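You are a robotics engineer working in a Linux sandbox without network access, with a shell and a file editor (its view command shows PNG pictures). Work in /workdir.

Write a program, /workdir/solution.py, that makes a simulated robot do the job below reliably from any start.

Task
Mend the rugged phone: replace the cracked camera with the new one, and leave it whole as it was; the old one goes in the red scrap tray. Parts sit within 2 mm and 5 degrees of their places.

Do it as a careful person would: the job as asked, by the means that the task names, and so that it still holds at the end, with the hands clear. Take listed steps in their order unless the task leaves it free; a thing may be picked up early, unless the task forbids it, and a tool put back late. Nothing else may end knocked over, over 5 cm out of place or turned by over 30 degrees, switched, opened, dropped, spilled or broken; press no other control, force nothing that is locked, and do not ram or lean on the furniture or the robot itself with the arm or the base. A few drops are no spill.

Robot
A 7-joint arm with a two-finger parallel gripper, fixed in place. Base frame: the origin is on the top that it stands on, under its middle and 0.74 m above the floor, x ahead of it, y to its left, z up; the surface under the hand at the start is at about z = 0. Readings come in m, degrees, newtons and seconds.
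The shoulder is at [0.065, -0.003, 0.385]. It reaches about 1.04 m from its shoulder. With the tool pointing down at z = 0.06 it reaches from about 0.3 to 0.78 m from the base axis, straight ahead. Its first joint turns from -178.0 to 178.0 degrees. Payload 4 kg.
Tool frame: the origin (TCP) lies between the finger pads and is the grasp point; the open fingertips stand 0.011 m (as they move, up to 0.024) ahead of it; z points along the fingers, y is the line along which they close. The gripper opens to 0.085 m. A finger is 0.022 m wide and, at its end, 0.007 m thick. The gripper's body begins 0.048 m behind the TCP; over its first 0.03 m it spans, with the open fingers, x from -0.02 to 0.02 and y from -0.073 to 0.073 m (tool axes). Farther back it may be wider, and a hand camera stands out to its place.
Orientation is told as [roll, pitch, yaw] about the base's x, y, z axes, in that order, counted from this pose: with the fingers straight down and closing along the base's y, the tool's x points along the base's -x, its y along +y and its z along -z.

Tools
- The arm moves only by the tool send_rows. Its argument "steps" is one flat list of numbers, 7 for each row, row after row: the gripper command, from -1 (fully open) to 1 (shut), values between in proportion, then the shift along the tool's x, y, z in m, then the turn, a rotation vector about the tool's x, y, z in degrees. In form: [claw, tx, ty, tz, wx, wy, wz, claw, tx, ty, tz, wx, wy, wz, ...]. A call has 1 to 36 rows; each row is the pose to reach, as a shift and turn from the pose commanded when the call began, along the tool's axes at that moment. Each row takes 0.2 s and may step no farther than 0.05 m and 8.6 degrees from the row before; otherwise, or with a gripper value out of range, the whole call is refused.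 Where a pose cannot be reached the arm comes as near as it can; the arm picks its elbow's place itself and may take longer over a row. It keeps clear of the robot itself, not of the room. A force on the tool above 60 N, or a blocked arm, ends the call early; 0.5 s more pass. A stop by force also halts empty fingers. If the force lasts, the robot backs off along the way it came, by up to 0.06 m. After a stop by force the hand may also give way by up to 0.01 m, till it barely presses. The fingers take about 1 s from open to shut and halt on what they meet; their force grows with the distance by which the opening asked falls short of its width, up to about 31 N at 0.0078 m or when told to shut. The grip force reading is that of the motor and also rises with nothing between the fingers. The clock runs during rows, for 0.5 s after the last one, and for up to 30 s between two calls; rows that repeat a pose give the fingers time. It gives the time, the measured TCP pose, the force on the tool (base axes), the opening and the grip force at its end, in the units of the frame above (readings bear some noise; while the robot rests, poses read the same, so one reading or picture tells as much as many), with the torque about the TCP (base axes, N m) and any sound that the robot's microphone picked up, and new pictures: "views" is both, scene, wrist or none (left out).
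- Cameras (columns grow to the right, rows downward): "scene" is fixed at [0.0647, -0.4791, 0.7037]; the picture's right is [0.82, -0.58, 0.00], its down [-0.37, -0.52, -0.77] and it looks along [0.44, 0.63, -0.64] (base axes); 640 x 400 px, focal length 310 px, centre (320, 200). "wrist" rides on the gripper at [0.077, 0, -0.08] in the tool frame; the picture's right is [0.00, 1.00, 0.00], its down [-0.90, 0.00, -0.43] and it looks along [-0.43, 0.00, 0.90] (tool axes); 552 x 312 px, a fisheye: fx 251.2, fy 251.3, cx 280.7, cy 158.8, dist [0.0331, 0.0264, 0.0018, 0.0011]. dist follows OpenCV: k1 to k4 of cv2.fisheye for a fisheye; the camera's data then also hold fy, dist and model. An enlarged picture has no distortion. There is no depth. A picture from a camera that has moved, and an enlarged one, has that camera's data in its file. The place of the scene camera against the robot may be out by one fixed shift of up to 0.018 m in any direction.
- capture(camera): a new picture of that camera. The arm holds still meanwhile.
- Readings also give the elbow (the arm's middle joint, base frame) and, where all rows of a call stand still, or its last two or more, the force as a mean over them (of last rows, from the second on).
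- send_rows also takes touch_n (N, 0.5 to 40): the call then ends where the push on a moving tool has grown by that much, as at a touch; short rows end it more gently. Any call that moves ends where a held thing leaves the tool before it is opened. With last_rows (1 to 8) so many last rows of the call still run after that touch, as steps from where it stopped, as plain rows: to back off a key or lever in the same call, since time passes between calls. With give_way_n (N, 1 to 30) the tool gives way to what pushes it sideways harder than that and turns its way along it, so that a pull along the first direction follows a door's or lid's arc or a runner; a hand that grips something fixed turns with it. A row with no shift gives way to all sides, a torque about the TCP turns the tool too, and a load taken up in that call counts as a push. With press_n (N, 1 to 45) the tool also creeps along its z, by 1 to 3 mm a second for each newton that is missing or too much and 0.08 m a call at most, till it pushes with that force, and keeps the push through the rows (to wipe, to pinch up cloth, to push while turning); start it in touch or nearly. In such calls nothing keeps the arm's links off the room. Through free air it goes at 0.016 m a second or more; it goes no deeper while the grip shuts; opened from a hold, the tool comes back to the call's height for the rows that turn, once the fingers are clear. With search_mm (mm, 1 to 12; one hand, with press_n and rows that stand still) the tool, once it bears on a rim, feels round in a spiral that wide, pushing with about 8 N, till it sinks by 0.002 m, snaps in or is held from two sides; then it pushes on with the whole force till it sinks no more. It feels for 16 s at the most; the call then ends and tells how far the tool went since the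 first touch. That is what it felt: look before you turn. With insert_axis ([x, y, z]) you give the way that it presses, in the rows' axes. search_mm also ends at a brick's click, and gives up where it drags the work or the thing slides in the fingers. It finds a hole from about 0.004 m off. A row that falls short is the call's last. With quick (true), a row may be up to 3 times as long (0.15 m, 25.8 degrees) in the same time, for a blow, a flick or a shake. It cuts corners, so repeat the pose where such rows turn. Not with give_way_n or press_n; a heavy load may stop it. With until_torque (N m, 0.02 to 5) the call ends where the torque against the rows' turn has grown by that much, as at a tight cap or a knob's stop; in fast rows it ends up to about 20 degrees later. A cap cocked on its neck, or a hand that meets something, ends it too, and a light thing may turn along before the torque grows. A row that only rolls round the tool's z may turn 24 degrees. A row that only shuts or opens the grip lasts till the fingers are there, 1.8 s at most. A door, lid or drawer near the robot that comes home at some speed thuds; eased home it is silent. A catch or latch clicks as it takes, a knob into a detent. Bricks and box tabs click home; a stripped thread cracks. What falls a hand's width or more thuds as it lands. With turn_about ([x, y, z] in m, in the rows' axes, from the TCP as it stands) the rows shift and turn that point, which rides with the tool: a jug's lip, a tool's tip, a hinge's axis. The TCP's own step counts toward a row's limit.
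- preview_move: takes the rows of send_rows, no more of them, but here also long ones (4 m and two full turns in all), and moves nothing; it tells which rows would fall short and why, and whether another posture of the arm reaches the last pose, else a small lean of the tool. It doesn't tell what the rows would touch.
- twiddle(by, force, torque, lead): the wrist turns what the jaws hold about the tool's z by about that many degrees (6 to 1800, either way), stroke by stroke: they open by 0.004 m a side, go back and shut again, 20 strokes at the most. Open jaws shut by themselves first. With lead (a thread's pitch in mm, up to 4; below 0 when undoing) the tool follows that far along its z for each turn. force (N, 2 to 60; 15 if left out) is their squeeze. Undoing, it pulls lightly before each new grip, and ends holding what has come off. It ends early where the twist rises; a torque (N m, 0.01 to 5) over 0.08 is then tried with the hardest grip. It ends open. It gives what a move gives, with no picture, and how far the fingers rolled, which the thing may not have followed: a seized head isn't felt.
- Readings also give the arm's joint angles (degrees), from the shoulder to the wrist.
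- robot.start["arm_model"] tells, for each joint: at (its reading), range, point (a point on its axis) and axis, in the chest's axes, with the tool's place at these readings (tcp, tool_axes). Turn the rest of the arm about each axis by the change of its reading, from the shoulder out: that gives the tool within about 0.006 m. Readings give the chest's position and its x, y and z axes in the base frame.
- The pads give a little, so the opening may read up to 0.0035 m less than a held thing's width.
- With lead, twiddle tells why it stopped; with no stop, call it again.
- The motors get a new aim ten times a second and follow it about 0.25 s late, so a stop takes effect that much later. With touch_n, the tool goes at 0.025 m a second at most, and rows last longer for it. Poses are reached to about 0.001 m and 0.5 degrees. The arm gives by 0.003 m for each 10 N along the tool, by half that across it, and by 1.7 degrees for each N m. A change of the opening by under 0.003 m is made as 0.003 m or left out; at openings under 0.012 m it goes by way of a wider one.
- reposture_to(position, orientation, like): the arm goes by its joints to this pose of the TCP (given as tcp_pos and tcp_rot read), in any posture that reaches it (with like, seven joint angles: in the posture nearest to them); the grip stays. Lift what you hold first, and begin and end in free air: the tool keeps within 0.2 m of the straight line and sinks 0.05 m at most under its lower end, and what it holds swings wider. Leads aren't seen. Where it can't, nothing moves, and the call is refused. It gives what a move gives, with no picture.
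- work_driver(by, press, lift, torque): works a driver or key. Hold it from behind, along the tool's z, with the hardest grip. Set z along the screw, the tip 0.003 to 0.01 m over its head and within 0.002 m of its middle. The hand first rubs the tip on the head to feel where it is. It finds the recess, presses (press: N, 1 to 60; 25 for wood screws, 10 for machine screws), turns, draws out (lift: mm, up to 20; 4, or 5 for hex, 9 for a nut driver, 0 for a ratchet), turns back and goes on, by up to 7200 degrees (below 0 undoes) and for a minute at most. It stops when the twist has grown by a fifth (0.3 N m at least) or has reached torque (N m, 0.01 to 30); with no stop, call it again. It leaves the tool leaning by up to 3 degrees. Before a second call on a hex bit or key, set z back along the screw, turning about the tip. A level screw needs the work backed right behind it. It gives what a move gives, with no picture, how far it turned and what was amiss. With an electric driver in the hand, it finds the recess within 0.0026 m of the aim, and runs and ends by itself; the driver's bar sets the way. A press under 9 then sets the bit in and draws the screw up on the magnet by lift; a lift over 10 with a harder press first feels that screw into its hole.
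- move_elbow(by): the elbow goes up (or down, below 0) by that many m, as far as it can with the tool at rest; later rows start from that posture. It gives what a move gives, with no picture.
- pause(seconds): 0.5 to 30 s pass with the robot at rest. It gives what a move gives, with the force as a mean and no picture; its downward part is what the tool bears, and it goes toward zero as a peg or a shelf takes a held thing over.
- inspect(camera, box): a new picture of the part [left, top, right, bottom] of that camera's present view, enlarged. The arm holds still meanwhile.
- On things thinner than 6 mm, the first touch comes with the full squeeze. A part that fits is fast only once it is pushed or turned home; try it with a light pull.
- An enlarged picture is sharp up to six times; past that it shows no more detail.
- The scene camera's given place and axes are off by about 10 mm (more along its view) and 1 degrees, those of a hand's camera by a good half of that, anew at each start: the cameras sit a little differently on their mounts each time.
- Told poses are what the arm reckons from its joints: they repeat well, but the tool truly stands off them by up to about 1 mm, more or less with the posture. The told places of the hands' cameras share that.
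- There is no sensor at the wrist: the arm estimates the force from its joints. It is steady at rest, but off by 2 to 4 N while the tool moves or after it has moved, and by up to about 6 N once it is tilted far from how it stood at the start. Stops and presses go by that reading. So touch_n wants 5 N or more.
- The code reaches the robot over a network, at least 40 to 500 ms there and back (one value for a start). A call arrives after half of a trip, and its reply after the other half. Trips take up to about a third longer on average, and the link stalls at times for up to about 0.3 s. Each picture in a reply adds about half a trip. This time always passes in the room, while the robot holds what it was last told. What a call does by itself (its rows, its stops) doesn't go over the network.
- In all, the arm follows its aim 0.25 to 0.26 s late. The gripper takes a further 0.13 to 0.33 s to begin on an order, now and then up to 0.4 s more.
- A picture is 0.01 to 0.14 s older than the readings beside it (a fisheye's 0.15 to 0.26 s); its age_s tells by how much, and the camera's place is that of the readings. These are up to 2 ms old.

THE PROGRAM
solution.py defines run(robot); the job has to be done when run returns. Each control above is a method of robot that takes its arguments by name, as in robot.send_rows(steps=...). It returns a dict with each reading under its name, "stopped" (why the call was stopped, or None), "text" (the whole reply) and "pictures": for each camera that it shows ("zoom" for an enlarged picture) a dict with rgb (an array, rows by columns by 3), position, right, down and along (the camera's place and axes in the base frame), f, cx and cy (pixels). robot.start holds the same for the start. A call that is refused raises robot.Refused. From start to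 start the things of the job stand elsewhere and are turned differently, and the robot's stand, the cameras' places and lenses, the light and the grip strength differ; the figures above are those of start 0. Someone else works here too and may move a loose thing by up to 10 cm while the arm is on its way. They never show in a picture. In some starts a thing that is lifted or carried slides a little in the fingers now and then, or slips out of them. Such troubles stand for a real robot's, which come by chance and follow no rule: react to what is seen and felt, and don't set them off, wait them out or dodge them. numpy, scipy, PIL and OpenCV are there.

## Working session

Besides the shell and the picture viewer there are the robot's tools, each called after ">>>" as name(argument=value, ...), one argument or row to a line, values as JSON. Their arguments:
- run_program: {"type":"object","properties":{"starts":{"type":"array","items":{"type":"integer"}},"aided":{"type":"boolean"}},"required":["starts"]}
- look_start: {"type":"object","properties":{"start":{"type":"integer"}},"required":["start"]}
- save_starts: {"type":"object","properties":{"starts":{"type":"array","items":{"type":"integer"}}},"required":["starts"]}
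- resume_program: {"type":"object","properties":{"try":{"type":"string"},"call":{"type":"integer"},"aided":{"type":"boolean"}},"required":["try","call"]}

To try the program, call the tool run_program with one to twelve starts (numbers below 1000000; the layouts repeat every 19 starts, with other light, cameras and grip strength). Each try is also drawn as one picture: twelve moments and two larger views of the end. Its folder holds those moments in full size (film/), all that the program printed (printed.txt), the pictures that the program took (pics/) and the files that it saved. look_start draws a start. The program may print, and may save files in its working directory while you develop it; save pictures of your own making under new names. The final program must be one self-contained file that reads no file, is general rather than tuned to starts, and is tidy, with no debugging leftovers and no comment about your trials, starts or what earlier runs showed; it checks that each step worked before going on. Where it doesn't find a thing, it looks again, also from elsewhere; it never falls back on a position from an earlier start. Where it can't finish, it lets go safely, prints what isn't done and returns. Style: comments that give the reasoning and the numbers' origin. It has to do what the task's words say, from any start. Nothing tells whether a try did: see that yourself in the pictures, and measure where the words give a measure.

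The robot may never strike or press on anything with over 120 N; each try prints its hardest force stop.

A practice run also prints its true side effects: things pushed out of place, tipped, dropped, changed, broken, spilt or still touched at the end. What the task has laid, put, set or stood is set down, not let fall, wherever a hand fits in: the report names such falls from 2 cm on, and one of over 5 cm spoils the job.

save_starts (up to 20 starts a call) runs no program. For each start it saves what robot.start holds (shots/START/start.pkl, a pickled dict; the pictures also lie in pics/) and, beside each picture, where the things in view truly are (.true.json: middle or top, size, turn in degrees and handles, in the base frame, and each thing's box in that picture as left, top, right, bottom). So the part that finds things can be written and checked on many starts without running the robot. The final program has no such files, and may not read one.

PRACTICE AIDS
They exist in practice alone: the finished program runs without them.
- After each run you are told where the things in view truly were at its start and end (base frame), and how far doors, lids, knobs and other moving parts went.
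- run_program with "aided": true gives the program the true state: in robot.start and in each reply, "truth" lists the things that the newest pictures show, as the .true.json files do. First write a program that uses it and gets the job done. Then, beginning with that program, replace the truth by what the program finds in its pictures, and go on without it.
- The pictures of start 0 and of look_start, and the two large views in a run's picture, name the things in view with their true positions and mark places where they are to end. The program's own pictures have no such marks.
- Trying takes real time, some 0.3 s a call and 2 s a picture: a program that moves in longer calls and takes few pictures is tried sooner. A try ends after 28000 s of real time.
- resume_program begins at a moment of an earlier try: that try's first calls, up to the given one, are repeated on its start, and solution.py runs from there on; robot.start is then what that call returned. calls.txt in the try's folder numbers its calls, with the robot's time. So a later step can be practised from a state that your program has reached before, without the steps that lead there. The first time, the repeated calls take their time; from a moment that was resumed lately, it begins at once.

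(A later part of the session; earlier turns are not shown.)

```bash
cd /workdir && cat src/e_job.py
```

```text
# --------------------------------------------------------------------- bench

CARRY_HEIGHT = 42.0     # of whatever hangs lowest: clears the 37 mm of the shut phone
HIGH = 300.0            # a TCP height that clears the 265 mm leaflets
FLAT, LOOSE = (0.5, 0.2), (4.0, 10.0)   # slack of a fit: known support, or not
GOOD_FIT, SURE_FIT = 0.62, 0.8          # chance likenesses get about half the edges right
UPRIGHT = (0, 0)
LEANING = (0, 25), (0, 45), (30, 0), (55, 0)    # a fit pulls in from 15 degrees off these


def box_round(thing, where, margin):
    """Corners that take in a thing's edges with a margin."""
    low, high = thing.edges[:, :2].min(axis=0) - margin, thing.edges[:, :2].max(axis=0) + margin
    return carry(where, [(x, y, thing.size[2]) for x in (low[0], 0, high[0])
                         for y in (low[1], 0, high[1])])


def corners(thing, where):
    return carry(where, np.array(list(product((-0.5, 0.5), (-0.5, 0.5), (0, 1)))) * thing.size)


def recognise(view, thing, trials, radius, swing):
    """A thing's pose, if it shows near one of the trials: pairs of a guess and a tilt."""
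    best, best_share = None, GOOD_FIT
    for guess, tilt in trials:
        for rough in match(view, thing, guess, radius, swing, tilt):
            found, share = fit(view, thing, rough, LOOSE if thing.seat else FLAT)
            if share > best_share and has_its_colours(view, thing, found):
                # Of two headings that look alike, take the one nearer to the last.
                turns = round(wrap(heading(guess) - heading(found)) / thing.period)
                best, best_share = found @ pose(yaw=turns * thing.period), share
        if best_share > SURE_FIT:
            break
    return best


class Bench:
    """Knows where the things are, and moves the hand about to find that out."""

    def __init__(self, robot):
        self.arm = Arm(robot)
        self.where = {}         # each thing's pose when last seen
        self.held = None
        self.in_hand = None     # the held part's pose in the hand's frame
        self.overview = None

    def seat(self, part):
        return self.where[PHONE] @ pose(*part.seat)

    def ground(self, points, without):
        """The height of the known things under these points, 0 where there is none."""
        highest = np.zeros(points.shape[:-1])
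        for thing, where in self.where.items():
            if thing is not without:
                local, height = carry(np.linalg.inv(level(where)), points), 0
                for x, length, width, top in thing.blocks or [(0, *thing.size)]:
                    inside = np.all(np.abs(local[..., :2] - [x, 0]) < [length / 2, width / 2], -1)
                    height = np.where(inside, where[2, 3] + top, height)
                highest = np.maximum(highest, height)
        return highest

    def lowest(self, hand):
        """The height of the fingertips or of the held part, whichever is lower."""
        depth = tip_length(self.arm.width if self.held else 0)
        points = [(x, 0, -depth) for x in (-FINGER_WIDTH / 2, FINGER_WIDTH / 2)]
        if self.held:
            points += list(corners(self.held, self.in_hand))
        return carry(hand, points)[:, 2].min()

    def travel(self, goal):
        """Go to goal: up, across at a height that clears the board's things, and down."""
        arm = self.arm
        rise, descent = (CARRY_HEIGHT - self.lowest(hand) for hand in (arm.hand, goal))
        if rise > 1.5:
            arm.move(raised(arm.hand, rise), 10)
        arm.move(raised(goal, max(descent, 0)), 20 if self.held else 35)
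        if descent > 1.5:
            arm.move(goal, 10)

    def stand_over(self, place, height, yaw):
        """Put the TCP at this height so that place shows clear of the fingers."""
        # The camera is 77 mm behind and 80 mm over the TCP; aim 18 degrees ahead of it.
        ahead = 77 - (height + 80 - place[2]) * np.tan(np.radians(18))
        self.travel(self.arm.drawn_in(pose(place[0], place[1], height, yaw) @ pose(ahead)))

    def spot(self, thing, guess, radius=8, swing=10, thorough=False):
        """Look for a thing near guess from where the hand is; None if it is not there."""
        view = self.arm.close_view(box_round(thing, guess, radius))
        trials = [(guess, UPRIGHT)]
        if thorough:    # it may lie higher or lower, or have fallen against something
            step = 0.06 * between(view.camera, guess)[2, 3] if thing.seat else BOARD_TOP
            trials += [(raised(level(guess), rise), UPRIGHT) for rise in (step, -step)]
            trials += [(level(guess), tilt) for tilt in LEANING if thing.seat]
        found = recognise(view, thing, trials, radius, swing)
        if found is None:
            return None
        self.where[thing] = found if thing.seat else level(found)
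        return self.where[thing]

    def find(self, thing):
        """Measure a thing from close by: where it was last, else wherever a search shows it."""
        phone, last = self.where[PHONE], self.where.get(thing)
        swing = 80 if thing is PHONE else 180   # its label looks the same from both ends

        def close_look(guess, yaw):
            self.stand_over(guess[:3, 3], 80 if max(thing.size) < 50 else 130, yaw)
            return self.spot(thing, guess, 25, swing, thorough=True) is not None

        self.arm.grip(FULL_OPENING)
        fields = [carry(phone, [x, y, 0]) for x in (20, -190) for y in (120, -120)]
        for yaw in heading(phone) + np.array([0, -80, 50]):
            if last is not None and close_look(last, yaw):
                return
            for x, y, _ in fields if last is None else [last[:3, 3]] + fields:
                field = pose(x, y, 14 if thing.seat else BOARD_TOP * (thing is TRAY),
                             heading(phone if last is None else last))
                self.stand_over(field[:3, 3], 200, yaw)
                rough = self.spot(thing, field, 130, swing, thorough=True)
                if rough is not None and close_look(rough, yaw):
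                    return
        raise GiveUp(f"the {thing.name} is nowhere to be seen")

    def find_phone(self):
        """Find the shut phone by the green board and then by the cover."""
        arm = self.arm
        views = [View(p, told_camera(p)) for p in arm.robot.start["pictures"].values()]
        arm.grip(FULL_OPENING)
        arm.move(raised(arm.hand, max(0, HIGH - arm.hand[2, 3])))
        for bearing in (None, None, 0, 40, 80, -40, -80):
            if bearing is not None:
                arm.move(pose(*arm.shoulder[:2], HIGH, bearing) @ pose(480, yaw=-60))
                views = [arm.wide_view()]
            area, middle = max(map(board_in, views), key=lambda board: board[0])
            if area < 4000:     # a twentieth of the board
                continue
            self.stand_over(middle, HIGH, arm.bearing(pose(*middle)) - 60)
            views = [arm.wide_view()]
            area, middle = board_in(views[0])
            if area and self.spot(COVER, pose(*middle[:2], COVER.seat[2]), 90, 180) is not None:
                self.where[PHONE] = pose(*self.where[COVER][:2, 3], 0, heading(self.where[COVER]))
                return
        raise GiveUp("the phone is nowhere to be seen")

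    def calibrate(self):
        """Find how the hand camera sits: the cover must look the same from all sides."""
        arm, sightings = self.arm, []

        def solve():
            def misfit(x):
                cover = pose(x[6], x[7], COVER.seat[2] + arm.sag, x[8])
                errors = [numbers(between(cover, told @ pose(*x[:6]) @ seen)) / 0.15
                          for told, seen in sightings]
                return np.r_[np.ravel(errors), x[:3] / 6, x[3:6] / 0.6]     # the specified doubt

            best = least_squares(misfit, np.r_[np.zeros(6), numbers(self.where[PHONE])[[0, 1, 3]]])
            arm.mount = pose(*best.x[:6])
            self.where[PHONE] = pose(best.x[6], best.x[7], 0, best.x[8])
            self.where[COVER] = self.seat(COVER)
            return 0.15 * np.abs(best.fun).max()

        # Turns show the camera's place on the hand, shifts the way it points.
        for x, y, z, yaw in ((-20, 0, 170, 0), (0, -30, 100, -80), (-10, -10, 85, -160),
                             (0, -60, 85, 0), (15, 0, 80, 0)):
            arm.move(arm.drawn_in(self.where[PHONE] @ pose(x, y, z, yaw)))
            view = arm.close_view(box_round(COVER, self.seat(COVER), 22))
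            trials = [(raised(self.seat(COVER), rise), UPRIGHT) for rise in (0, -8, 8)]
            cover = recognise(view, COVER, trials, 30, 6)
            if cover is not None:
                sightings.append((told_camera(view.picture), between(view.camera, cover)))
                solve()
        if len(sightings) < 4 or solve() > 2:
            raise Setback("the cover did not look the same from all sides")

        # A light touch on the cover ties all heights to the fingertips.
        arm.grip(20)
        arm.move(self.where[PHONE] @ pose(20, 0, PHONE_TOP + tip_length(20) + 6))
        touched = arm.feel(12)
        sag = arm.hand[2, 3] - tip_length(arm.width) - PHONE_TOP
        if not touched or abs(sag) > 3:
            raise Setback("the cover was not felt where it was seen")
        arm.move(raised(arm.hand, 15))
        arm.sag += sag
        solve()

    def survey(self):
        """Get to know the phone, the new camera, the tray and the bare places."""
        self.find_phone()
        self.calibrate()
        self.find(NEW_CAMERA)
        self.where[FOAM] = raised(level(self.where[NEW_CAMERA]), -FOAM.size[2])
        self.find(TRAY)
        phone = self.where[PHONE]
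        self.stand_over(carry(phone, [-125, -30, 0]), 250, heading(phone))
        self.overview = self.arm.wide_view()

    def bare_places(self, part):
        """Places with room for a part and the fingers, the nearest to the hand first."""
        arm, phone, cell = self.arm, self.where[PHONE], 4
        points = grid(raised(phone, BOARD_TOP), 320, cell)
        bare = is_bare(self.overview, points) & (self.ground(points, part) == 0)
        bare &= carry(np.linalg.inv(phone), points)[..., 0] < 90    # the leaflet's side
        room = np.ones([int(side + 50) // cell | 1 for side in part.size[:2]])
        points = points[cv2.erode(bare.astype(np.uint8), room, borderValue=0) > 0]
        last = []
        for point in sorted(points, key=lambda p: np.linalg.norm(p - arm.hand[:3, 3])):
            place = pose(*point, heading(phone))
            if (arm.reaches(raised(place, 30), 40) and np.hypot(*point[:2]) > 340
                    and all(np.linalg.norm(point - other) > 60 for other in last)):
                last.append(point)
                yield place


# ----------------------------------------------------------------------- job

GAP = 8.0               # by which the fingers open wider than a part
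ATTEMPTS = 8


class Repair(Bench):
    """The handling of the parts."""

    def __init__(self, robot):
        super().__init__(robot)
        self.held_width = None
        self.failed_grips = []

    def grasp(self, part, turn, pitch, shift):
        """For one way of gripping a part: the hand's pose, the width, the pads' area."""
        where = self.where[part]
        if np.abs(corners(part, where) - corners(part, level(where))).max() < 1.3:
            where = level(where)    # so slight a lean is within the fit's error
        frame = where @ pose(yaw=turn)
        length, width = part.size[1::-1] if turn % 180 else part.size[:2]
        tips = frame @ pose(shift, 0, part.bite, 0, pitch)
        outward = width / 2 + np.linspace(0.5, GAP / 2 + FINGER_THICKNESS + 1, 7)
        soles = carry(tips, list(product(np.linspace(-1, 1, 9) * (FINGER_WIDTH / 2 + 1),
                                         np.r_[-outward, outward], [0])))
        floor = np.maximum(self.ground(soles, part), min(corners(part, where)[:, 2].min(), BOARD_TOP))
        tips = raised(tips, max(0, (floor + 0.7 - soles[:, 2]).max()))
        steps = np.linspace(0.025, 0.975, 20)
        side = carry(between(tips, frame),
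                     list(product((steps - 0.5) * length, [0], steps * part.size[2])))
        covered = np.mean((np.abs(side[:, 0]) < FINGER_WIDTH / 2) & (side[:, 2] > 0))
        return tips @ pose(z=tip_length(width)), width, covered * length * part.size[2]

    def best_grip(self, part):
        """Upright, in the middle and across the phone, unless reach or room forbid."""
        def cost(grip):
            turn, pitch, shift = grip
            hand, width, area = self.grasp(part, *grip)
            if width + GAP > FULL_OPENING or not self.arm.reaches(hand):
                return np.inf
            toward_leaflet = between(self.where[PHONE], hand @ self.arm.stalk)[0, 3]
            return (-min(area, 35)              # mm2 of pad, which the rest is weighed against
                    + 6 * bool(turn or pitch)   # has to be put down and taken anew
                    + 0.3 * (pitch + abs(shift) + max(toward_leaflet - 150, 0))
                    + 2 * (abs(self.arm.wrist_roll(hand)) > 140)
                    + 8 * sum(turn % 180 == t % 180 for t, _, _ in self.failed_grips)
                    + 8 * self.failed_grips.count(grip))

        # A positive pitch lifts the hand camera away from the bench.
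        grip = min(product((0, 180, 90, -90), (0, 8, 14, 20, 28, 36), (0, 5, -5, 10, -10)), key=cost)
        if cost(grip) == np.inf:
            raise GiveUp(f"the {part.name} is out of reach")
        return grip

    def pick(self, part):
        """Take a part that has just been seen, and lift it clear."""
        arm = self.arm
        grip = self.best_grip(part)
        hand, width, _ = self.grasp(part, *grip)
        self.travel(raised(hand, max(20, CARRY_HEIGHT - self.lowest(hand))))
        arm.grip(width + GAP)
        if self.spot(part, self.where[part]) is None:
            raise Setback(f"the {part.name} is no longer where it was")
        hand = self.grasp(part, *grip)[0]
        self.failed_grips.append(grip)
        arm.follow(arm.line(raised(hand, 12), 4) + [raised(hand, h) for h in (9, 6, 3, 0)], touch_n=8)
        if arm.hand[2, 3] > hand[2, 3] + 1.5:
            raise Setback(f"the fingers did not get down beside the {part.name}")
        arm.grip(0)
        if abs(arm.width - width) > 2:
            arm.grip(width + GAP)
            raise Setback(f"the fingers did not close on the {part.name}")
        self.held, self.held_width = part, width
        self.in_hand = between(arm.hand, self.where[part])
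        arm.move(raised(arm.hand, 12), 2)
        self.check_hold()
        self.failed_grips.clear()

    def check_hold(self):
        """Measure the part in the fingers, where it may have slid."""
        arm, part = self.arm, self.held
        guess = arm.hand @ self.in_hand
        x, y, _ = np.abs(carry(self.in_hand, part.edges[:, :3])).T
        # The pads give and so hide the edges that they press on.
        outline = replace(part, edges=part.edges[(x > FINGER_WIDTH / 2 + 2) | (y < arm.width / 2 - 1.7)])
        view = arm.close_view(box_round(part, guess, 8))
        foot = pose(*self.in_hand[:3, 3])   # it can swing about the line of closing
        trials = [(arm.hand @ foot @ pose(pitch=pitch) @ between(foot, self.in_hand), UPRIGHT)
                  for pitch in (0, 15, -15, 30, -30)]
        found = recognise(view, outline, trials, 10, 3)
        if found is not None:
            self.in_hand = between(arm.hand, found)
        return found is not None

    def hand_for(self, place):
        return self.arm.leaned_out(place @ np.linalg.inv(self.in_hand))

    def hover(self, place):
        hand = self.hand_for(place)
        self.travel(raised(hand, CARRY_HEIGHT - self.lowest(hand)))

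    def lower_onto(self, place):
        """Bring the held part down till it touches; how far over place that was."""
        arm, hand = self.arm, self.hand_for(place)
        if not arm.follow(arm.line(raised(hand, place[2, 3] + 5 - self.lowest(hand)), 3), touch_n=7):
            if not arm.feel(16):
                raise Setback(f"the {self.held.name} found no support")
        return self.lowest(arm.hand) - place[2, 3]

    def let_go(self):
        self.where[self.held] = self.arm.hand @ self.in_hand
        self.held = None
        self.arm.grip(self.arm.width + GAP)
        self.arm.move(raised(self.arm.hand, 22), 8)

    def put_down(self):
        """Lay the held part on a bare place, and see that it lies there."""
        part = self.held
        for place in self.bare_places(part):
            self.hover(place)
            self.check_hold()
            if self.lower_onto(place) < 3:      # else something has been put there
                self.let_go()
                if self.spot(part, self.where[part]) is None:
                    raise Setback(f"the {part.name} does not lie where it was put")
                return
        raise GiveUp(f"there is no room for the {part.name}")

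    def recover(self):
        """After a setback: get the hand clear, and note where a part has fallen."""
        arm = self.arm
        arm.move(raised(arm.hand, max(0, CARRY_HEIGHT - self.lowest(arm.hand))), 5)
        if self.held and arm.width < self.held_width / 2:
            fallen = level(arm.hand @ self.in_hand)
            fallen[2, 3] = max(BOARD_TOP, self.ground(fallen[:3, 3], self.held))
            self.where[self.held], self.held = fallen, None

    def take_off(self, part):
        self.where.setdefault(part, self.seat(part))
        if not self.held:
            self.find(part)
            self.pick(part)
        self.put_down()

    def scrap(self, part):
        def in_tray():
            self.find(TRAY)
            self.find(part)
            return np.all(np.abs(between(self.where[TRAY], self.where[part])[:3, 3]) < [30, 40, 8])

        self.where.setdefault(part, self.seat(part))
        if not self.held:
            if in_tray():
                return
            self.pick(part)
        floor = pose(*carry(self.where[TRAY], [0, 0, TRAY.blocks[1][3]]), heading(self.where[part]))
        self.hover(floor)
        self.check_hold()
        if self.lower_onto(floor) < 4:
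            self.let_go()
        else:
            self.put_down()
        if not in_tray():
            raise Setback(f"the {part.name} is not in the tray")

    def held_true(self):
        """Whether the part sits in the fingers as it must to go into the phone."""
        seen = self.check_hold()
        x, _, _, yaw, _, _ = numbers(self.in_hand)
        return seen and lean(self.in_hand) < 6 and abs(yaw) < 10 and abs(x) < self.held.size[0] / 2

    def snapped(self):
        return self.arm.sounds.rfind("snap") > self.arm.sounds.rfind("pop")

    def proud(self, part):
        """How far a part that lies in its seat stands over its home."""
        found = self.spot(part, self.where[part])
        off = np.inf if found is None else numbers(between(self.seat(part), found))
        if np.any(np.abs(off) > [1.8, 1.8, 3, 4, 6, 6]):
            raise Setback(f"the {part.name} does not lie in its seat")
        return off[2]

    def fit_in(self, part):
        arm = self.arm
        if not self.held:
            self.find(part)
            self.pick(part)
        if not self.held_true():
            self.put_down()
            self.pick(part)
        # The cover waits beside the phone at first, so that the label shows.
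        self.hover(self.seat(part) @ pose(y=-65 if part is COVER else 0))
        if self.spot(PHONE, self.where[PHONE]) is None:
            self.put_down()
            self.find(PHONE)
            raise Setback("the phone is no longer where it was")
        self.hover(self.seat(part))
        if not self.held_true():
            raise Setback(f"the {part.name} has slid in the fingers")
        arm.sounds = ""
        if abs(self.lower_onto(self.seat(part))) > 3.5:
            raise Setback(f"the {part.name} did not enter its seat")
        # The fingers slide at about 28 N, so a stiffer part is pressed from on top.
        arm.feel(20, part.push if part.push < 26 else 10)
        self.let_go()
        self.proud(part)
        if not self.snapped():
            arm.grip(min(part.size[1] - 14, 25))
            arm.move(arm.leaned_out(self.seat(part) @ pose(z=part.size[2] + tip_length(arm.width) + 5)))
            arm.feel(30, part.push)
            arm.move(raised(arm.hand, 20), 8)
            arm.grip(FULL_OPENING)
            if self.proud(part) > 0.6 and not self.snapped():
                # The seats are keyed, though camera and guard look alike both ways round.
                self.where[part] = self.where[part] @ pose(yaw=part.period)
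                raise Setback(f"the {part.name} did not snap home")

    def persist(self, step, *parts):
        for attempt in range(ATTEMPTS):
            try:
                if attempt:
                    self.recover()
                return step(*parts)
            except Setback as why:
                print(f"Once more, since {why}.")
        raise GiveUp(f"{ATTEMPTS} attempts failed")

    def withdraw(self):
        self.recover()
        if self.held:
            self.arm.feel(CARRY_HEIGHT + 10)
            self.let_go()
        self.arm.move(self.arm.drawn_in(raised(level(self.arm.hand), 100)))


def run(robot):
    job = Repair(robot)
    steps = [("finding the phone and its parts", job.survey),
             ("taking off the cover", job.take_off, COVER),
             ("taking off the guard", job.take_off, GUARD),
             ("scrapping the cracked camera", job.scrap, OLD_CAMERA),
             ("fitting the new camera", job.fit_in, NEW_CAMERA),
             ("refitting the guard", job.fit_in, GUARD),
             ("refitting the cover", job.fit_in, COVER)]
    try:
        while steps:
            job.persist(*steps[0][1:])
            print(f"Done: {steps.pop(0)[0]}.")
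    except (GiveUp, robot.Refused) as why:
        print(f"Stopping, since {why}. Not done: {', '.join(step[0] for step in steps)}.")
    try:
        job.withdraw()
    except (Setback, robot.Refused) as why:
        print(f"The hand may not be clear, since {why}.")
```

```bash
cd /workdir && grep -n -B14 -A40 "no longer" runs/018_start12/log.txt | cut -c1-190
```

```text
201-142    see camera guard [0.89, 0.91, 0.91] [37.92 0.07 27.44 0.56 0.06 0.06]  r8 0.1s
202-   -> proud 0.24
203-PRINT Done: refitting the guard.
204-== fit_in cover
205-== find cover
206-143 send 2  t 208.9 [37.2 1.3 73.1 0.6 -0.7 0.5] F [-0.4, 1.2, -1.5] w 84.8 j4,7 97.2 111.1   
207-144 send 9  t 211.3 [-180.1 0.3 129.0 -0.1 -0.4 0.4] F [-1.4, -1.4, 0.9] w 84.8 j4,7 108.0 88.2   
208-145    see cover [0.85, 0.65, 0.71] [-188.37 0.54 -0.07 -0.04 0.04 -0.06]  r25 0.7s
209-== pick cover
210-== best_grip cover
211-   -> best_grip [0 0 0]
212-146 send 4  t 213.7 [-188.5 0.6 66.2 -0.1 0.0 -0.2] F [-1.8, 0.3, 2.0] w 84.8 j4,7 108.0 86.7   
213-147 send 2  t 215.1 [-188.4 0.5 66.1 -0.1 0.0 -0.2] F [-1.7, 0.3, 2.0] w 65.9 j4,7 108.0 86.7   
214-148    see cover [] None  r8 0.1s
215:PRINT Once more, since the cover is no longer where it was.
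216-== recover
217-149 send 3  t 216.4 [-188.4 0.5 66.2 -0.1 0.0 -0.2] F [-1.8, 0.3, 2.0] w 65.9 j4,7 108.0 86.7   
218-== fit_in cover
219-== find cover
220-150 send 2  t 218.0 [-188.4 0.5 66.1 -0.1 0.0 -0.2] F [-1.7, 0.4, 1.9] w 84.8 j4,7 108.0 86.7   
221-151 send 4  t 219.4 [-180.0 0.7 130.7 -0.1 0.1 -0.1] F [-3.1, 1.8, 0.5] w 84.8 j4,7 107.3 88.5   
222-152    see cover [] None  r25 4.7s
223-153 send 5  t 225.9 [-196.7 0.6 199.7 0.3 0.1 0.1] F [-2.2, 1.2, -1.6] w 84.8 j4,7 104.7 86.8   
224-154    see cover [0.87, 0.7, 0.66] [-211.60 78.33 0.16 -15.24 0.02 -0.72]  r130 2.5s
225-155 send 5  t 230.2 [-203.2 77.9 129.8 -0.2 0.1 -0.2] F [-1.5, 1.2, 0.1] w 84.8 j4,7 91.0 86.5   
226-156    see cover [0.88, 0.73, 0.7] [-211.48 78.58 0.27 -15.27 -0.04 -0.07]  r25 0.8s
227-== pick cover
228-== best_grip cover
229-   -> best_grip [0 0 0]
230-157 send 5  t 232.8 [-211.2 79.5 66.4 -15.1 -0.3 0.3] F [-1.3, 0.9, 1.2] w 84.8 j4,7 91.8 73.7   
231-158 send 2  t 234.4 [-211.2 79.5 66.5 -15.1 -0.3 0.3] F [-1.4, 0.9, 1.2] w 65.9 j4,7 91.8 73.7   
232-159    see cover [0.89, 0.69, 0.66] [-211.73 78.20 0.03 -15.25 0.02 -0.04]  r8 0.1s
233-160 send 13 {'touch_n': 8} t 237.8 [-212.2 77.5 21.4 -15.1 0.2 -0.0] F [-1.8, 0.9, 3.4] w 65.9 j4,7 91.4 73.8   
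234-161 send 2  t 239.7 [-212.2 77.7 21.9 -15.1 0.2 -0.0] F [-2.2, 1.6, 3.0] w 57.9 j4,7 91.4 73.8   
235-162 send 9  t 242.1 [-212.0 77.9 33.9 -15.1 0.2 -0.0] F [-1.5, 1.1, -0.2] w 57.9 j4,7 91.7 74.7   
236-163    see cover [0.91, 0.66, 0.65] [-211.30 77.56 12.13 -15.12 -0.00 -0.04] hand [0.81 -0.14 -21.78 0.00 -0.20 -0.04] r10 0.1s
237-164    see cover [0.94, 0.68, 0.69] [-211.37 77.47 12.04 -15.13 -0.01 -0.03] hand [0.76 -0.24 -21.87 0.00 -0.21 -0.03] r10 0.1s
238-165 send 6  t 244.3 [-212.1 77.7 63.8 -15.1 0.2 -0.0] F [-0.8, 1.1, -0.6] w 57.9 j4,7 92.0 74.4   
239-166 send 15  t 247.9 [-0.7 -65.2 64.3 -0.3 0.1 -0.1] F [-0.6, 0.8, -0.2] w 57.9 j4,7 111.8 106.1   
240-167    see phone [0.92, 0.55, 0.11] [-0.09 0.23 0.38 0.05 0.06 0.10]  r8 0.1s
241-168 send 6  t 250.0 [-1.0 -0.4 63.3 0.1 0.2 0.3] F [-0.8, 0.2, 1.5] w 57.9 j4,7 100.2 106.5   
242-169    see cover [0.93, 0.7, 0.67] [-0.53 -0.36 41.59 0.17 0.06 0.18] hand [0.51 -0.11 -21.74 0.04 -0.14 -0.12] r10 0.1s
243-== lower_onto
244-170 send 4 {'touch_n': 7} t 251.6 [-1.1 -0.1 53.6 0.1 0.2 0.2] F [-1.8, 0.2, 1.7] w 57.9 j4,7 100.1 106.3   
245-171 send 16 {'touch_n': 6} t 254.1 [-0.1 0.5 49.7 0.1 0.1 -0.2] F [-1.4, 1.1, -0.2] w 57.9 j4,7 99.5 105.9 stopped in row 10: the force on the tool changed  
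246-   -> lower_onto 0.79
247-172 send 20 {'touch_n': 10} t 256.0 [-0.1 0.5 49.7 0.1 0.1 -0.2] F [-1.6, 0.6, 0.4] w 57.9 j4,7 99.5 105.9 stopped in row 6: the force on the tool changed   
248-== let_go
249-173 send 2  t 257.4 [-0.1 0.5 49.6 0.1 0.1 -0.2] F [-1.0, 0.9, -0.6] w 65.9 j4,7 99.5 105.9   
250-174 send 5  t 259.0 [-0.8 0.3 71.6 0.1 0.1 -0.1] F [-2.1, 1.7, -0.5] w 65.9 j4,7 99.7 105.9   
251-== proud cover
252-175    see cover [0.91, 0.72, 0.69] [0.25 0.32 27.94 0.15 0.03 -0.03]  r8 0.1s
253-   -> proud 0.94
254-176 send 2  t 260.8 [-0.9 0.3 71.5 0.1 0.1 -0.2] F [-2.1, 1.8, -0.5] w 25.3 j4,7 99.7 105.8   
255-177 send 3  t 262.0 [0.3 0.1 65.8 0.1 0.1 -0.2] F [-3.1, 1.4, 1.3] w 25.3 j4,7 99.6 105.8   
```

>>> run_program(
  starts=[19,20,21,22,23,24,25,26,27,28,29,30],
)

```text
start 19: the program ran to its end; ended at 265 s after 172 calls; force stops 0; side effects: none; picture: runs/019_start19/film.png
truly, at the start (base frame, m): clamped phone middle [0.592, 0.258, 0.019], turned -138.0 degrees; new camera middle [0.701, 0.295, 0.017], turned -138.0 degrees; camera guard middle [0.618, 0.23, 0.031], turned -138.0 degrees; rugged cover middle [0.592, 0.258, 0.032], turned -138.0 degrees; cracked camera middle [0.618, 0.23, 0.03], turned -138.0 degrees; scrap top [0.507, 0.128, 0.009], turned -138.0 degrees; long battery middle [0.448, 0.019, 0.016], turned -135.0 degrees; red scrap tray middle [0.507, 0.128, 0.015], turned -138.0 degrees; red silicone pad middle [0.447, -0.086, 0.017], turned -135.0 degrees; parts board middle [0.382, -0.047, 0.007], turned -135.0 degrees; new screen middle [0.343, 0.018, 0.016], turned -135.0 degrees; open handset middle [0.383, -0.15, 0.017], turned -135.0 degrees; green job board middle [0.592, 0.258, 0.007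], turned -138.0 degrees; blue silicone pad middle [0.279, -0.046, 0.016], turned -135.0 degrees; leaflet middle [0.848, 0.152, 0.133], turned -139.0 degrees; leaflet middle [0.43, -0.367, 0.133], turned -135.0 degrees
truly, at the end (base frame, m): clamped phone middle [0.594, 0.259, 0.019], turned -138.0 degrees; new camera middle [0.619, 0.231, 0.03], turned -138.0 degrees; camera guard middle [0.619, 0.231, 0.031], turned -138.0 degrees; rugged cover middle [0.594, 0.259, 0.032], turned -138.0 degrees; cracked camera middle [0.508, 0.129, 0.012], turned -138.0 degrees; scrap top [0.508, 0.129, 0.009], turned -138.0 degrees; green job board middle [0.593, 0.259, 0.007], turned -138.0 degrees; red scrap tray middle [0.508, 0.129, 0.015], turned -138.0 degrees; leaflet middle [0.848, 0.152, 0.133], turned -139.0 degrees; long battery middle [0.448, 0.019, 0.016], turned -135.0 degrees; new screen middle [0.343, 0.018, 0.016], turned -135.0 degrees; red silicone pad middle [0.447, -0.086, 0.017], turned -135.0 degrees; parts board middle [0.382, -0.047, 0.007], turned -135.0 degrees
Done: finding the phone and its parts.
Done: taking off the cover.
Done: taking off the guard.
Done: scrapping the cracked camera.
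Done: fitting the new camera.
Done: refitting the guard.
Done: refitting the cover.

start 20: the program ran to its end; ended at 275 s after 167 calls; force stops 0; side effects: none; picture: runs/019_start20/film.png
truly, at the start (base frame, m): clamped phone middle [0.613, 0.258, 0.019], turned -132.0 degrees; new camera middle [0.717, 0.305, 0.017], turned -132.0 degrees; rugged cover middle [0.613, 0.258, 0.032], turned -132.0 degrees; scrap top [0.542, 0.12, 0.009], turned -132.0 degrees
truly, at the end (base frame, m): clamped phone middle [0.614, 0.258, 0.019], turned -132.0 degrees; new camera middle [0.643, 0.232, 0.03], turned -132.0 degrees; camera guard middle [0.642, 0.232, 0.031], turned -133.0 degrees; rugged cover middle [0.614, 0.258, 0.032], turned -132.0 degrees; cracked camera middle [0.542, 0.12, 0.012], turned -132.0 degrees; scrap top [0.542, 0.12, 0.009], turned -132.0 degrees; green job board middle [0.614, 0.258, 0.007], turned -132.0 degrees; red scrap tray middle [0.542, 0.12, 0.015], turned -132.0 degrees; leaflet middle [0.849, 0.086, 0.133], turned -131.0 degrees; long battery middle [0.448, 0.019, 0.016], turned -135.0 degrees; new screen middle [0.343, 0.018, 0.016], turned -135.0 degrees; red silicone pad middle [0.447, -0.086, 0.017], turned -135.0 degrees; parts board middle [0.382, -0.047, 0.007], turned -135.0 degrees
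Done: finding the phone and its parts.
Done: taking off the cover.
Done: taking off the guard.
Done: scrapping the cracked camera.
Done: fitting the new camera.
Done: refitting the guard.
Done: refitting the cover.

start 21: the program ran to its end; ended at 365 s after 215 calls; force stops 0; side effects: none; picture: runs/019_start21/film.png
truly, at the start (base frame, m): clamped phone middle [0.666, 0.276, 0.019], turned -125.0 degrees; new camera middle [0.763, 0.337, 0.017], turned -125.0 degrees; camera guard middle [0.697, 0.254, 0.031], turned -125.0 degrees; rugged cover middle [0.666, 0.276, 0.032], turned -125.0 degrees; scrap top [0.613, 0.13, 0.009], turned -125.0 degrees; long battery middle [0.483, 0.054, 0.016], turned -135.0 degrees; new screen middle [0.378, 0.053, 0.016], turned -135.0 degrees; red scrap tray middle [0.613, 0.13, 0.015], turned -125.0 degrees; parts board middle [0.417, -0.011, 0.007], turned -135.0 degrees; red silicone pad middle [0.482, -0.051, 0.017], turned -135.0 degrees; blue silicone pad middle [0.315, -0.011, 0.016], turned -135.0 degrees; green job board middle [0.666, 0.276, 0.007], turned -125.0 degrees; open handset middle [0.419, -0.115, 0.017], turned -135.0 degrees; press base middle [0.276, -0.141, 0.025], turned -135.0 degrees
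truly, at the end (base frame, m): clamped phone middle [0.668, 0.277, 0.019], turned -125.0 degrees; new camera middle [0.699, 0.256, 0.03], turned -125.0 degrees; camera guard middle [0.699, 0.256, 0.031], turned -125.0 degrees; rugged cover middle [0.668, 0.277, 0.032], turned -125.0 degrees; cracked camera middle [0.614, 0.132, 0.012], turned -125.0 degrees; scrap top [0.614, 0.131, 0.009], turned -125.0 degrees; green job board middle [0.667, 0.277, 0.007], turned -125.0 degrees; red scrap tray middle [0.614, 0.131, 0.015], turned -125.0 degrees; leaflet middle [0.864, 0.094, 0.133], turned -134.0 degrees; long battery middle [0.483, 0.054, 0.016], turned -135.0 degrees; new screen middle [0.378, 0.053, 0.016], turned -135.0 degrees; red silicone pad middle [0.482, -0.051, 0.017], turned -135.0 degrees; parts board middle [0.417, -0.011, 0.007], turned -135.0 degrees
Done: finding the phone and its parts.
Done: taking off the cover.
Done: taking off the guard.
Done: scrapping the cracked camera.
Done: fitting the new camera.
Done: refitting the guard.
Once more, since the part slipped out of the fingers.
Done: refitting the cover.

start 22: the program ran to its end; ended at 259 s after 172 calls; force stops 0; side effects: none; picture: runs/019_start22/film.png
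truly, at the start (base frame, m): clamped phone middle [0.208, 0.574, 0.019], turned -88.0 degrees; new camera middle [0.249, 0.68, 0.017], turned -88.0 degrees; camera guard middle [0.246, 0.575, 0.031], turned -88.0 degrees; rugged cover middle [0.208, 0.574, 0.032], turned -88.0 degrees; cracked camera middle [0.246, 0.575, 0.03], turned -88.0 degrees; scrap top [0.253, 0.425, 0.009], turned -88.0 degrees
truly, at the end (base frame, m): clamped phone middle [0.208, 0.575, 0.019], turned -88.0 degrees; new camera middle [0.246, 0.576, 0.03], turned -88.0 degrees; camera guard middle [0.246, 0.576, 0.031], turned -88.0 degrees; rugged cover middle [0.208, 0.575, 0.032], turned -88.0 degrees; cracked camera middle [0.253, 0.427, 0.012], turned -88.0 degrees; scrap top [0.253, 0.426, 0.009], turned -88.0 degrees; green job board middle [0.208, 0.574, 0.007], turned -88.0 degrees; red scrap tray middle [0.253, 0.426, 0.015], turned -88.0 degrees; leaflet middle [0.471, 0.611, 0.133], turned -84.0 degrees; long battery middle [0.253, 0.28, 0.016], turned -90.0 degrees; new screen middle [0.18, 0.205, 0.016], turned -90.0 degrees; red silicone pad middle [0.327, 0.205, 0.017], turned -90.0 degrees; parts board middle [0.253, 0.187, 0.007], turned -90.0 degrees
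Done: finding the phone and its parts.
Done: taking off the cover.
Done: taking off the guard.
Done: scrapping the cracked camera.
Done: fitting the new camera.
Done: refitting the guard.
Done: refitting the cover.

start 23: the program ran to its end; ended at 262 s after 173 calls; force stops 0; side effects: none; picture: runs/019_start23/film.png
truly, at the start (base frame, m): clamped phone middle [0.561, -0.183, 0.019], turned -162.0 degrees; new camera middle [0.675, -0.194, 0.017], turned -162.0 degrees; camera guard middle [0.573, -0.22, 0.031], turned -162.0 degrees; rugged cover middle [0.561, -0.183, 0.032], turned -162.0 degrees; scrap top [0.431, -0.267, 0.009], turned -162.0 degrees; green job board middle [0.561, -0.183, 0.007], turned -162.0 degrees; red scrap tray middle [0.431, -0.267, 0.015], turned -162.0 degrees; long battery middle [0.28, -0.253, 0.016], turned 180.0 degrees; new screen middle [0.205, -0.18, 0.016], turned 180.0 degrees
truly, at the end (base frame, m): clamped phone middle [0.563, -0.184, 0.019], turned -162.0 degrees; new camera middle [0.574, -0.22, 0.03], turned -162.0 degrees; camera guard middle [0.574, -0.22, 0.031], turned -162.0 degrees; rugged cover middle [0.563, -0.184, 0.032], turned -162.0 degrees; cracked camera middle [0.431, -0.267, 0.012], turned -162.0 degrees; scrap top [0.431, -0.267, 0.009], turned -162.0 degrees; green job board middle [0.562, -0.184, 0.007], turned -162.0 degrees; red scrap tray middle [0.431, -0.267, 0.015], turned -162.0 degrees; leaflet middle [0.618, -0.473, 0.133], turned -175.0 degrees; long battery middle [0.28, -0.253, 0.016], turned 180.0 degrees; new screen middle [0.205, -0.18, 0.016], turned 180.0 degrees; red silicone pad middle [0.205, -0.327, 0.017], turned 180.0 degrees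; parts board middle [0.187, -0.253, 0.007], turned 180.0 degrees
Done: finding the phone and its parts.
Done: taking off the cover.
Done: taking off the guard.
Done: scrapping the cracked camera.
Done: fitting the new camera.
Done: refitting the guard.
Done: refitting the cover.

start 24: the program ran to its end; ended at 271 s after 167 calls; force stops 0; side effects: none; picture: runs/019_start24/film.png
truly, at the start (base frame, m): clamped phone middle [0.233, 0.546, 0.019], turned -90.0 degrees; new camera middle [0.278, 0.651, 0.017], turned -90.0 degrees; camera guard middle [0.271, 0.546, 0.031], turned -90.0 degrees; rugged cover middle [0.233, 0.546, 0.032], turned -90.0 degrees; scrap top [0.273, 0.396, 0.009], turned -90.0 degrees; green job board middle [0.233, 0.546, 0.007], turned -90.0 degrees
truly, at the end (base frame, m): clamped phone middle [0.233, 0.547, 0.019], turned -90.0 degrees; new camera middle [0.271, 0.547, 0.03], turned -90.0 degrees; camera guard middle [0.271, 0.547, 0.031], turned -90.0 degrees; rugged cover middle [0.233, 0.547, 0.032], turned -90.0 degrees; cracked camera middle [0.274, 0.397, 0.012], turned -90.0 degrees; scrap top [0.273, 0.397, 0.009], turned -90.0 degrees; green job board middle [0.233, 0.547, 0.007], turned -90.0 degrees; red scrap tray middle [0.273, 0.397, 0.015], turned -90.0 degrees; leaflet middle [0.501, 0.563, 0.133], turned -96.0 degrees; long battery middle [0.303, 0.23, 0.016], turned -90.0 degrees; new screen middle [0.23, 0.155, 0.016], turned -90.0 degrees; red silicone pad middle [0.377, 0.155, 0.017], turned -90.0 degrees
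Done: finding the phone and its parts.
Done: taking off the cover.
Done: taking off the guard.
Done: scrapping the cracked camera.
Done: fitting the new camera.
Done: refitting the guard.
Done: refitting the cover.

start 25: the program ran to its end; ended at 293 s after 172 calls; force stops 0; side effects: none; picture: runs/019_start25/film.png
truly, at the start (base frame, m): clamped phone middle [0.569, 0.261, 0.019], turned -129.0 degrees; new camera middle [0.669, 0.316, 0.017], turned -129.0 degrees; camera guard middle [0.598, 0.238, 0.031], turned -129.0 degrees; rugged cover middle [0.569, 0.261, 0.032], turned -129.0 degrees; scrap top [0.507, 0.119, 0.009], turned -129.0 degrees; green job board middle [0.569, 0.261, 0.007], turned -129.0 degrees; red scrap tray middle [0.507, 0.119, 0.015], turned -129.0 degrees; long battery middle [0.377, 0.019, 0.016], turned -135.0 degrees
truly, at the end (base frame, m): clamped phone middle [0.57, 0.262, 0.019], turned -128.0 degrees; new camera middle [0.6, 0.238, 0.03], turned -129.0 degrees; camera guard middle [0.6, 0.238, 0.031], turned -129.0 degrees; rugged cover middle [0.57, 0.262, 0.032], turned -128.0 degrees; cracked camera middle [0.507, 0.12, 0.012], turned -128.0 degrees; scrap top [0.507, 0.119, 0.009], turned -129.0 degrees; green job board middle [0.569, 0.262, 0.007], turned -128.0 degrees; red scrap tray middle [0.507, 0.119, 0.015], turned -129.0 degrees; leaflet middle [0.78, 0.089, 0.133], turned -133.0 degrees; long battery middle [0.377, 0.019, 0.016], turned -135.0 degrees; new screen middle [0.272, 0.018, 0.016], turned -135.0 degrees; red silicone pad middle [0.376, -0.086, 0.017], turned -135.0 degrees; parts board middle [0.311, -0.047, 0.007], turned -135.0 degrees
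Done: finding the phone and its parts.
Done: taking off the cover.
Done: taking off the guard.
Done: scrapping the cracked camera.
Done: fitting the new camera.
Done: refitting the guard.
Done: refitting the cover.

start 26: the program ran to its end; ended at 260 s after 168 calls; force stops 0; side effects: none; picture: runs/019_start26/film.png
truly, at the start (base frame, m): clamped phone middle [0.563, -0.184, 0.019], turned -162.0 degrees; new camera middle [0.677, -0.195, 0.017], turned -162.0 degrees; camera guard middle [0.575, -0.22, 0.031], turned -162.0 degrees; rugged cover middle [0.563, -0.184, 0.032], turned -162.0 degrees; cracked camera middle [0.575, -0.22, 0.03], turned -162.0 degrees; scrap top [0.432, -0.268, 0.009], turned -162.0 degrees; green job board middle [0.563, -0.184, 0.007], turned -162.0 degrees; red scrap tray middle [0.432, -0.268, 0.015], turned -162.0 degrees
truly, at the end (base frame, m): clamped phone middle [0.564, -0.184, 0.019], turned -162.0 degrees; new camera middle [0.576, -0.221, 0.03], turned -162.0 degrees; camera guard middle [0.576, -0.221, 0.031], turned -162.0 degrees; rugged cover middle [0.564, -0.184, 0.032], turned -162.0 degrees; cracked camera middle [0.433, -0.269, 0.012], turned -162.0 degrees; scrap top [0.433, -0.268, 0.009], turned -162.0 degrees; green job board middle [0.563, -0.184, 0.007], turned -162.0 degrees; red scrap tray middle [0.433, -0.268, 0.015], turned -162.0 degrees; leaflet middle [0.657, -0.46, 0.133], turned 179.0 degrees; long battery middle [0.28, -0.253, 0.016], turned 180.0 degrees; new screen middle [0.205, -0.18, 0.016], turned 180.0 degrees; red silicone pad middle [0.205, -0.327, 0.017], turned 180.0 degrees; parts board middle [0.187, -0.253, 0.007], turned 180.0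 degrees
Done: finding the phone and its parts.
Done: taking off the cover.
Done: taking off the guard.
Done: scrapping the cracked camera.
Done: fitting the new camera.
Done: refitting the guard.
Done: refitting the cover.

start 27: the program ran to its end; ended at 286 s after 169 calls; force stops 0; side effects: none; picture: runs/019_start27/film.png
truly, at the start (base frame, m): clamped phone middle [0.515, 0.258, 0.019], turned -141.0 degrees; new camera middle [0.625, 0.288, 0.017], turned -141.0 degrees; camera guard middle [0.539, 0.228, 0.031], turned -141.0 degrees; rugged cover middle [0.515, 0.258, 0.032], turned -141.0 degrees; cracked camera middle [0.539, 0.228, 0.03], turned -141.0 degrees; scrap top [0.423, 0.133, 0.009], turned -141.0 degrees; leaflet middle [0.751, 0.123, 0.133], turned -144.0 degrees; long battery middle [0.377, 0.019, 0.016], turned -135.0 degrees; red silicone pad middle [0.376, -0.086, 0.017], turned -135.0 degrees; red scrap tray middle [0.423, 0.133, 0.015], turned -141.0 degrees; parts board middle [0.311, -0.047, 0.007], turned -135.0 degrees; open handset middle [0.313, -0.15, 0.017], turned -135.0 degrees; new screen middle [0.272, 0.018, 0.016], turned -135.0 degrees; green job board middle [0.515, 0.258, 0.007], turned -141.0 degrees
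truly, at the end (base frame, m): clamped phone middle [0.516, 0.258, 0.019], turned -141.0 degrees; new camera middle [0.54, 0.228, 0.03], turned -141.0 degrees; camera guard middle [0.539, 0.229, 0.031], turned -142.0 degrees; rugged cover middle [0.516, 0.258, 0.032], turned -141.0 degrees; cracked camera middle [0.423, 0.133, 0.012], turned -141.0 degrees; scrap top [0.423, 0.133, 0.009], turned -141.0 degrees; green job board middle [0.515, 0.258, 0.007], turned -141.0 degrees; red scrap tray middle [0.423, 0.133, 0.015], turned -141.0 degrees; leaflet middle [0.751, 0.123, 0.133], turned -144.0 degrees; long battery middle [0.377, 0.019, 0.016], turned -135.0 degrees; new screen middle [0.272, 0.018, 0.016], turned -135.0 degrees; red silicone pad middle [0.376, -0.086, 0.017], turned -135.0 degrees; parts board middle [0.311, -0.047, 0.007], turned -135.0 degrees
Done: finding the phone and its parts.
Done: taking off the cover.
Done: taking off the guard.
Done: scrapping the cracked camera.
Done: fitting the new camera.
Done: refitting the guard.
Done: refitting the cover.

start 28: the program ran to its end; ended at 297 s after 188 calls; force stops 0; side effects: none; picture: runs/019_start28/film.png
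truly, at the start (base frame, m): clamped phone middle [0.668, 0.33, 0.019], turned -124.0 degrees; new camera middle [0.764, 0.391, 0.017], turned -124.0 degrees; rugged cover middle [0.668, 0.33, 0.032], turned -124.0 degrees; scrap top [0.616, 0.183, 0.009], turned -124.0 degrees
truly, at the end (base frame, m): clamped phone middle [0.669, 0.33, 0.019], turned -124.0 degrees; new camera middle [0.701, 0.309, 0.03], turned -125.0 degrees; camera guard middle [0.701, 0.309, 0.031], turned -124.0 degrees; rugged cover middle [0.669, 0.33, 0.032], turned -124.0 degrees; cracked camera middle [0.618, 0.183, 0.012], turned -124.0 degrees; scrap top [0.617, 0.183, 0.009], turned -124.0 degrees; green job board middle [0.669, 0.33, 0.007], turned -124.0 degrees; red scrap tray middle [0.617, 0.183, 0.015], turned -124.0 degrees; leaflet middle [0.863, 0.11, 0.133], turned -144.0 degrees; long battery middle [0.483, 0.054, 0.016], turned -135.0 degrees; new screen middle [0.378, 0.053, 0.016], turned -135.0 degrees; red silicone pad middle [0.482, -0.051, 0.017], turned -135.0 degrees
Done: finding the phone and its parts.
Done: taking off the cover.
Done: taking off the guard.
Done: scrapping the cracked camera.
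Done: fitting the new camera.
Done: refitting the guard.
Done: refitting the cover.

start 29: the program ran to its end; ended at 308 s after 183 calls; force stops 0; side effects: none; picture: runs/019_start29/film.png
truly, at the start (base frame, m): clamped phone middle [0.569, 0.165, 0.019], turned -132.0 degrees; new camera middle [0.673, 0.213, 0.017], turned -132.0 degrees; camera guard middle [0.597, 0.14, 0.031], turned -132.0 degrees; rugged cover middle [0.569, 0.165, 0.032], turned -132.0 degrees; scrap top [0.497, 0.027, 0.009], turned -132.0 degrees; red scrap tray middle [0.497, 0.027, 0.015], turned -132.0 degrees; green job board middle [0.569, 0.165, 0.007], turned -132.0 degrees; long battery middle [0.342, -0.087, 0.016], turned -135.0 degrees; leaflet middle [0.694, -0.082, 0.133], turned -138.0 degrees; new screen middle [0.237, -0.088, 0.016], turned -135.0 degrees; red silicone pad middle [0.341, -0.192, 0.017], turned -135.0 degrees
truly, at the end (base frame, m): clamped phone middle [0.57, 0.165, 0.019], turned -132.0 degrees; new camera middle [0.598, 0.14, 0.03], turned -132.0 degrees; camera guard middle [0.598, 0.14, 0.031], turned -131.0 degrees; rugged cover middle [0.57, 0.165, 0.032], turned -133.0 degrees; cracked camera middle [0.499, 0.027, 0.012], turned -132.0 degrees; scrap top [0.498, 0.028, 0.009], turned -132.0 degrees; green job board middle [0.569, 0.165, 0.007], turned -132.0 degrees; red scrap tray middle [0.498, 0.028, 0.015], turned -132.0 degrees; leaflet middle [0.694, -0.082, 0.133], turned -138.0 degrees; long battery middle [0.342, -0.087, 0.016], turned -135.0 degrees; new screen middle [0.237, -0.088, 0.016], turned -135.0 degrees
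Done: finding the phone and its parts.
Done: taking off the cover.
Done: taking off the guard.
Done: scrapping the cracked camera.
Done: fitting the new camera.
Done: refitting the guard.
Once more, since the cover is no longer where it was.
Done: refitting the cover.

start 30: the program ran to its end; ended at 349 s after 188 calls; force stops 0; side effects: none; picture: runs/019_start30/film.png
truly, at the start (base frame, m): clamped phone middle [0.648, 0.297, 0.019], turned -139.0 degrees; new camera middle [0.757, 0.332, 0.017], turned -139.0 degrees; rugged cover middle [0.648, 0.297, 0.032], turned -139.0 degrees; scrap top [0.562, 0.168, 0.009], turned -139.0 degrees; red scrap tray middle [0.562, 0.168, 0.015], turned -139.0 degrees; new screen middle [0.378, 0.053, 0.016], turned -135.0 degrees; long battery middle [0.483, 0.054, 0.016], turned -135.0 degrees; green job board middle [0.648, 0.297, 0.007], turned -139.0 degrees
truly, at the end (base frame, m): clamped phone middle [0.65, 0.298, 0.019], turned -139.0 degrees; new camera middle [0.675, 0.269, 0.03], turned -138.0 degrees; camera guard middle [0.675, 0.269, 0.031], turned -138.0 degrees; rugged cover middle [0.65, 0.298, 0.032], turned -139.0 degrees; cracked camera middle [0.563, 0.168, 0.012], turned -138.0 degrees; scrap top [0.563, 0.168, 0.009], turned -139.0 degrees; green job board middle [0.649, 0.297, 0.007], turned -139.0 degrees; red scrap tray middle [0.563, 0.168, 0.015], turned -139.0 degrees; leaflet middle [0.899, 0.146, 0.133], turned -132.0 degrees; long battery middle [0.483, 0.054, 0.016], turned -135.0 degrees; new screen middle [0.378, 0.053, 0.016], turned -135.0 degrees; red silicone pad middle [0.482, -0.051, 0.017], turned -135.0 degrees; parts board middle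 [0.417, -0.011, 0.007], turned -135.0 degrees
Done: finding the phone and its parts.
Done: taking off the cover.
Done: taking off the guard.
Done: scrapping the cracked camera.
Done: fitting the new camera.
Done: refitting the guard.
Done: refitting the cover.
```

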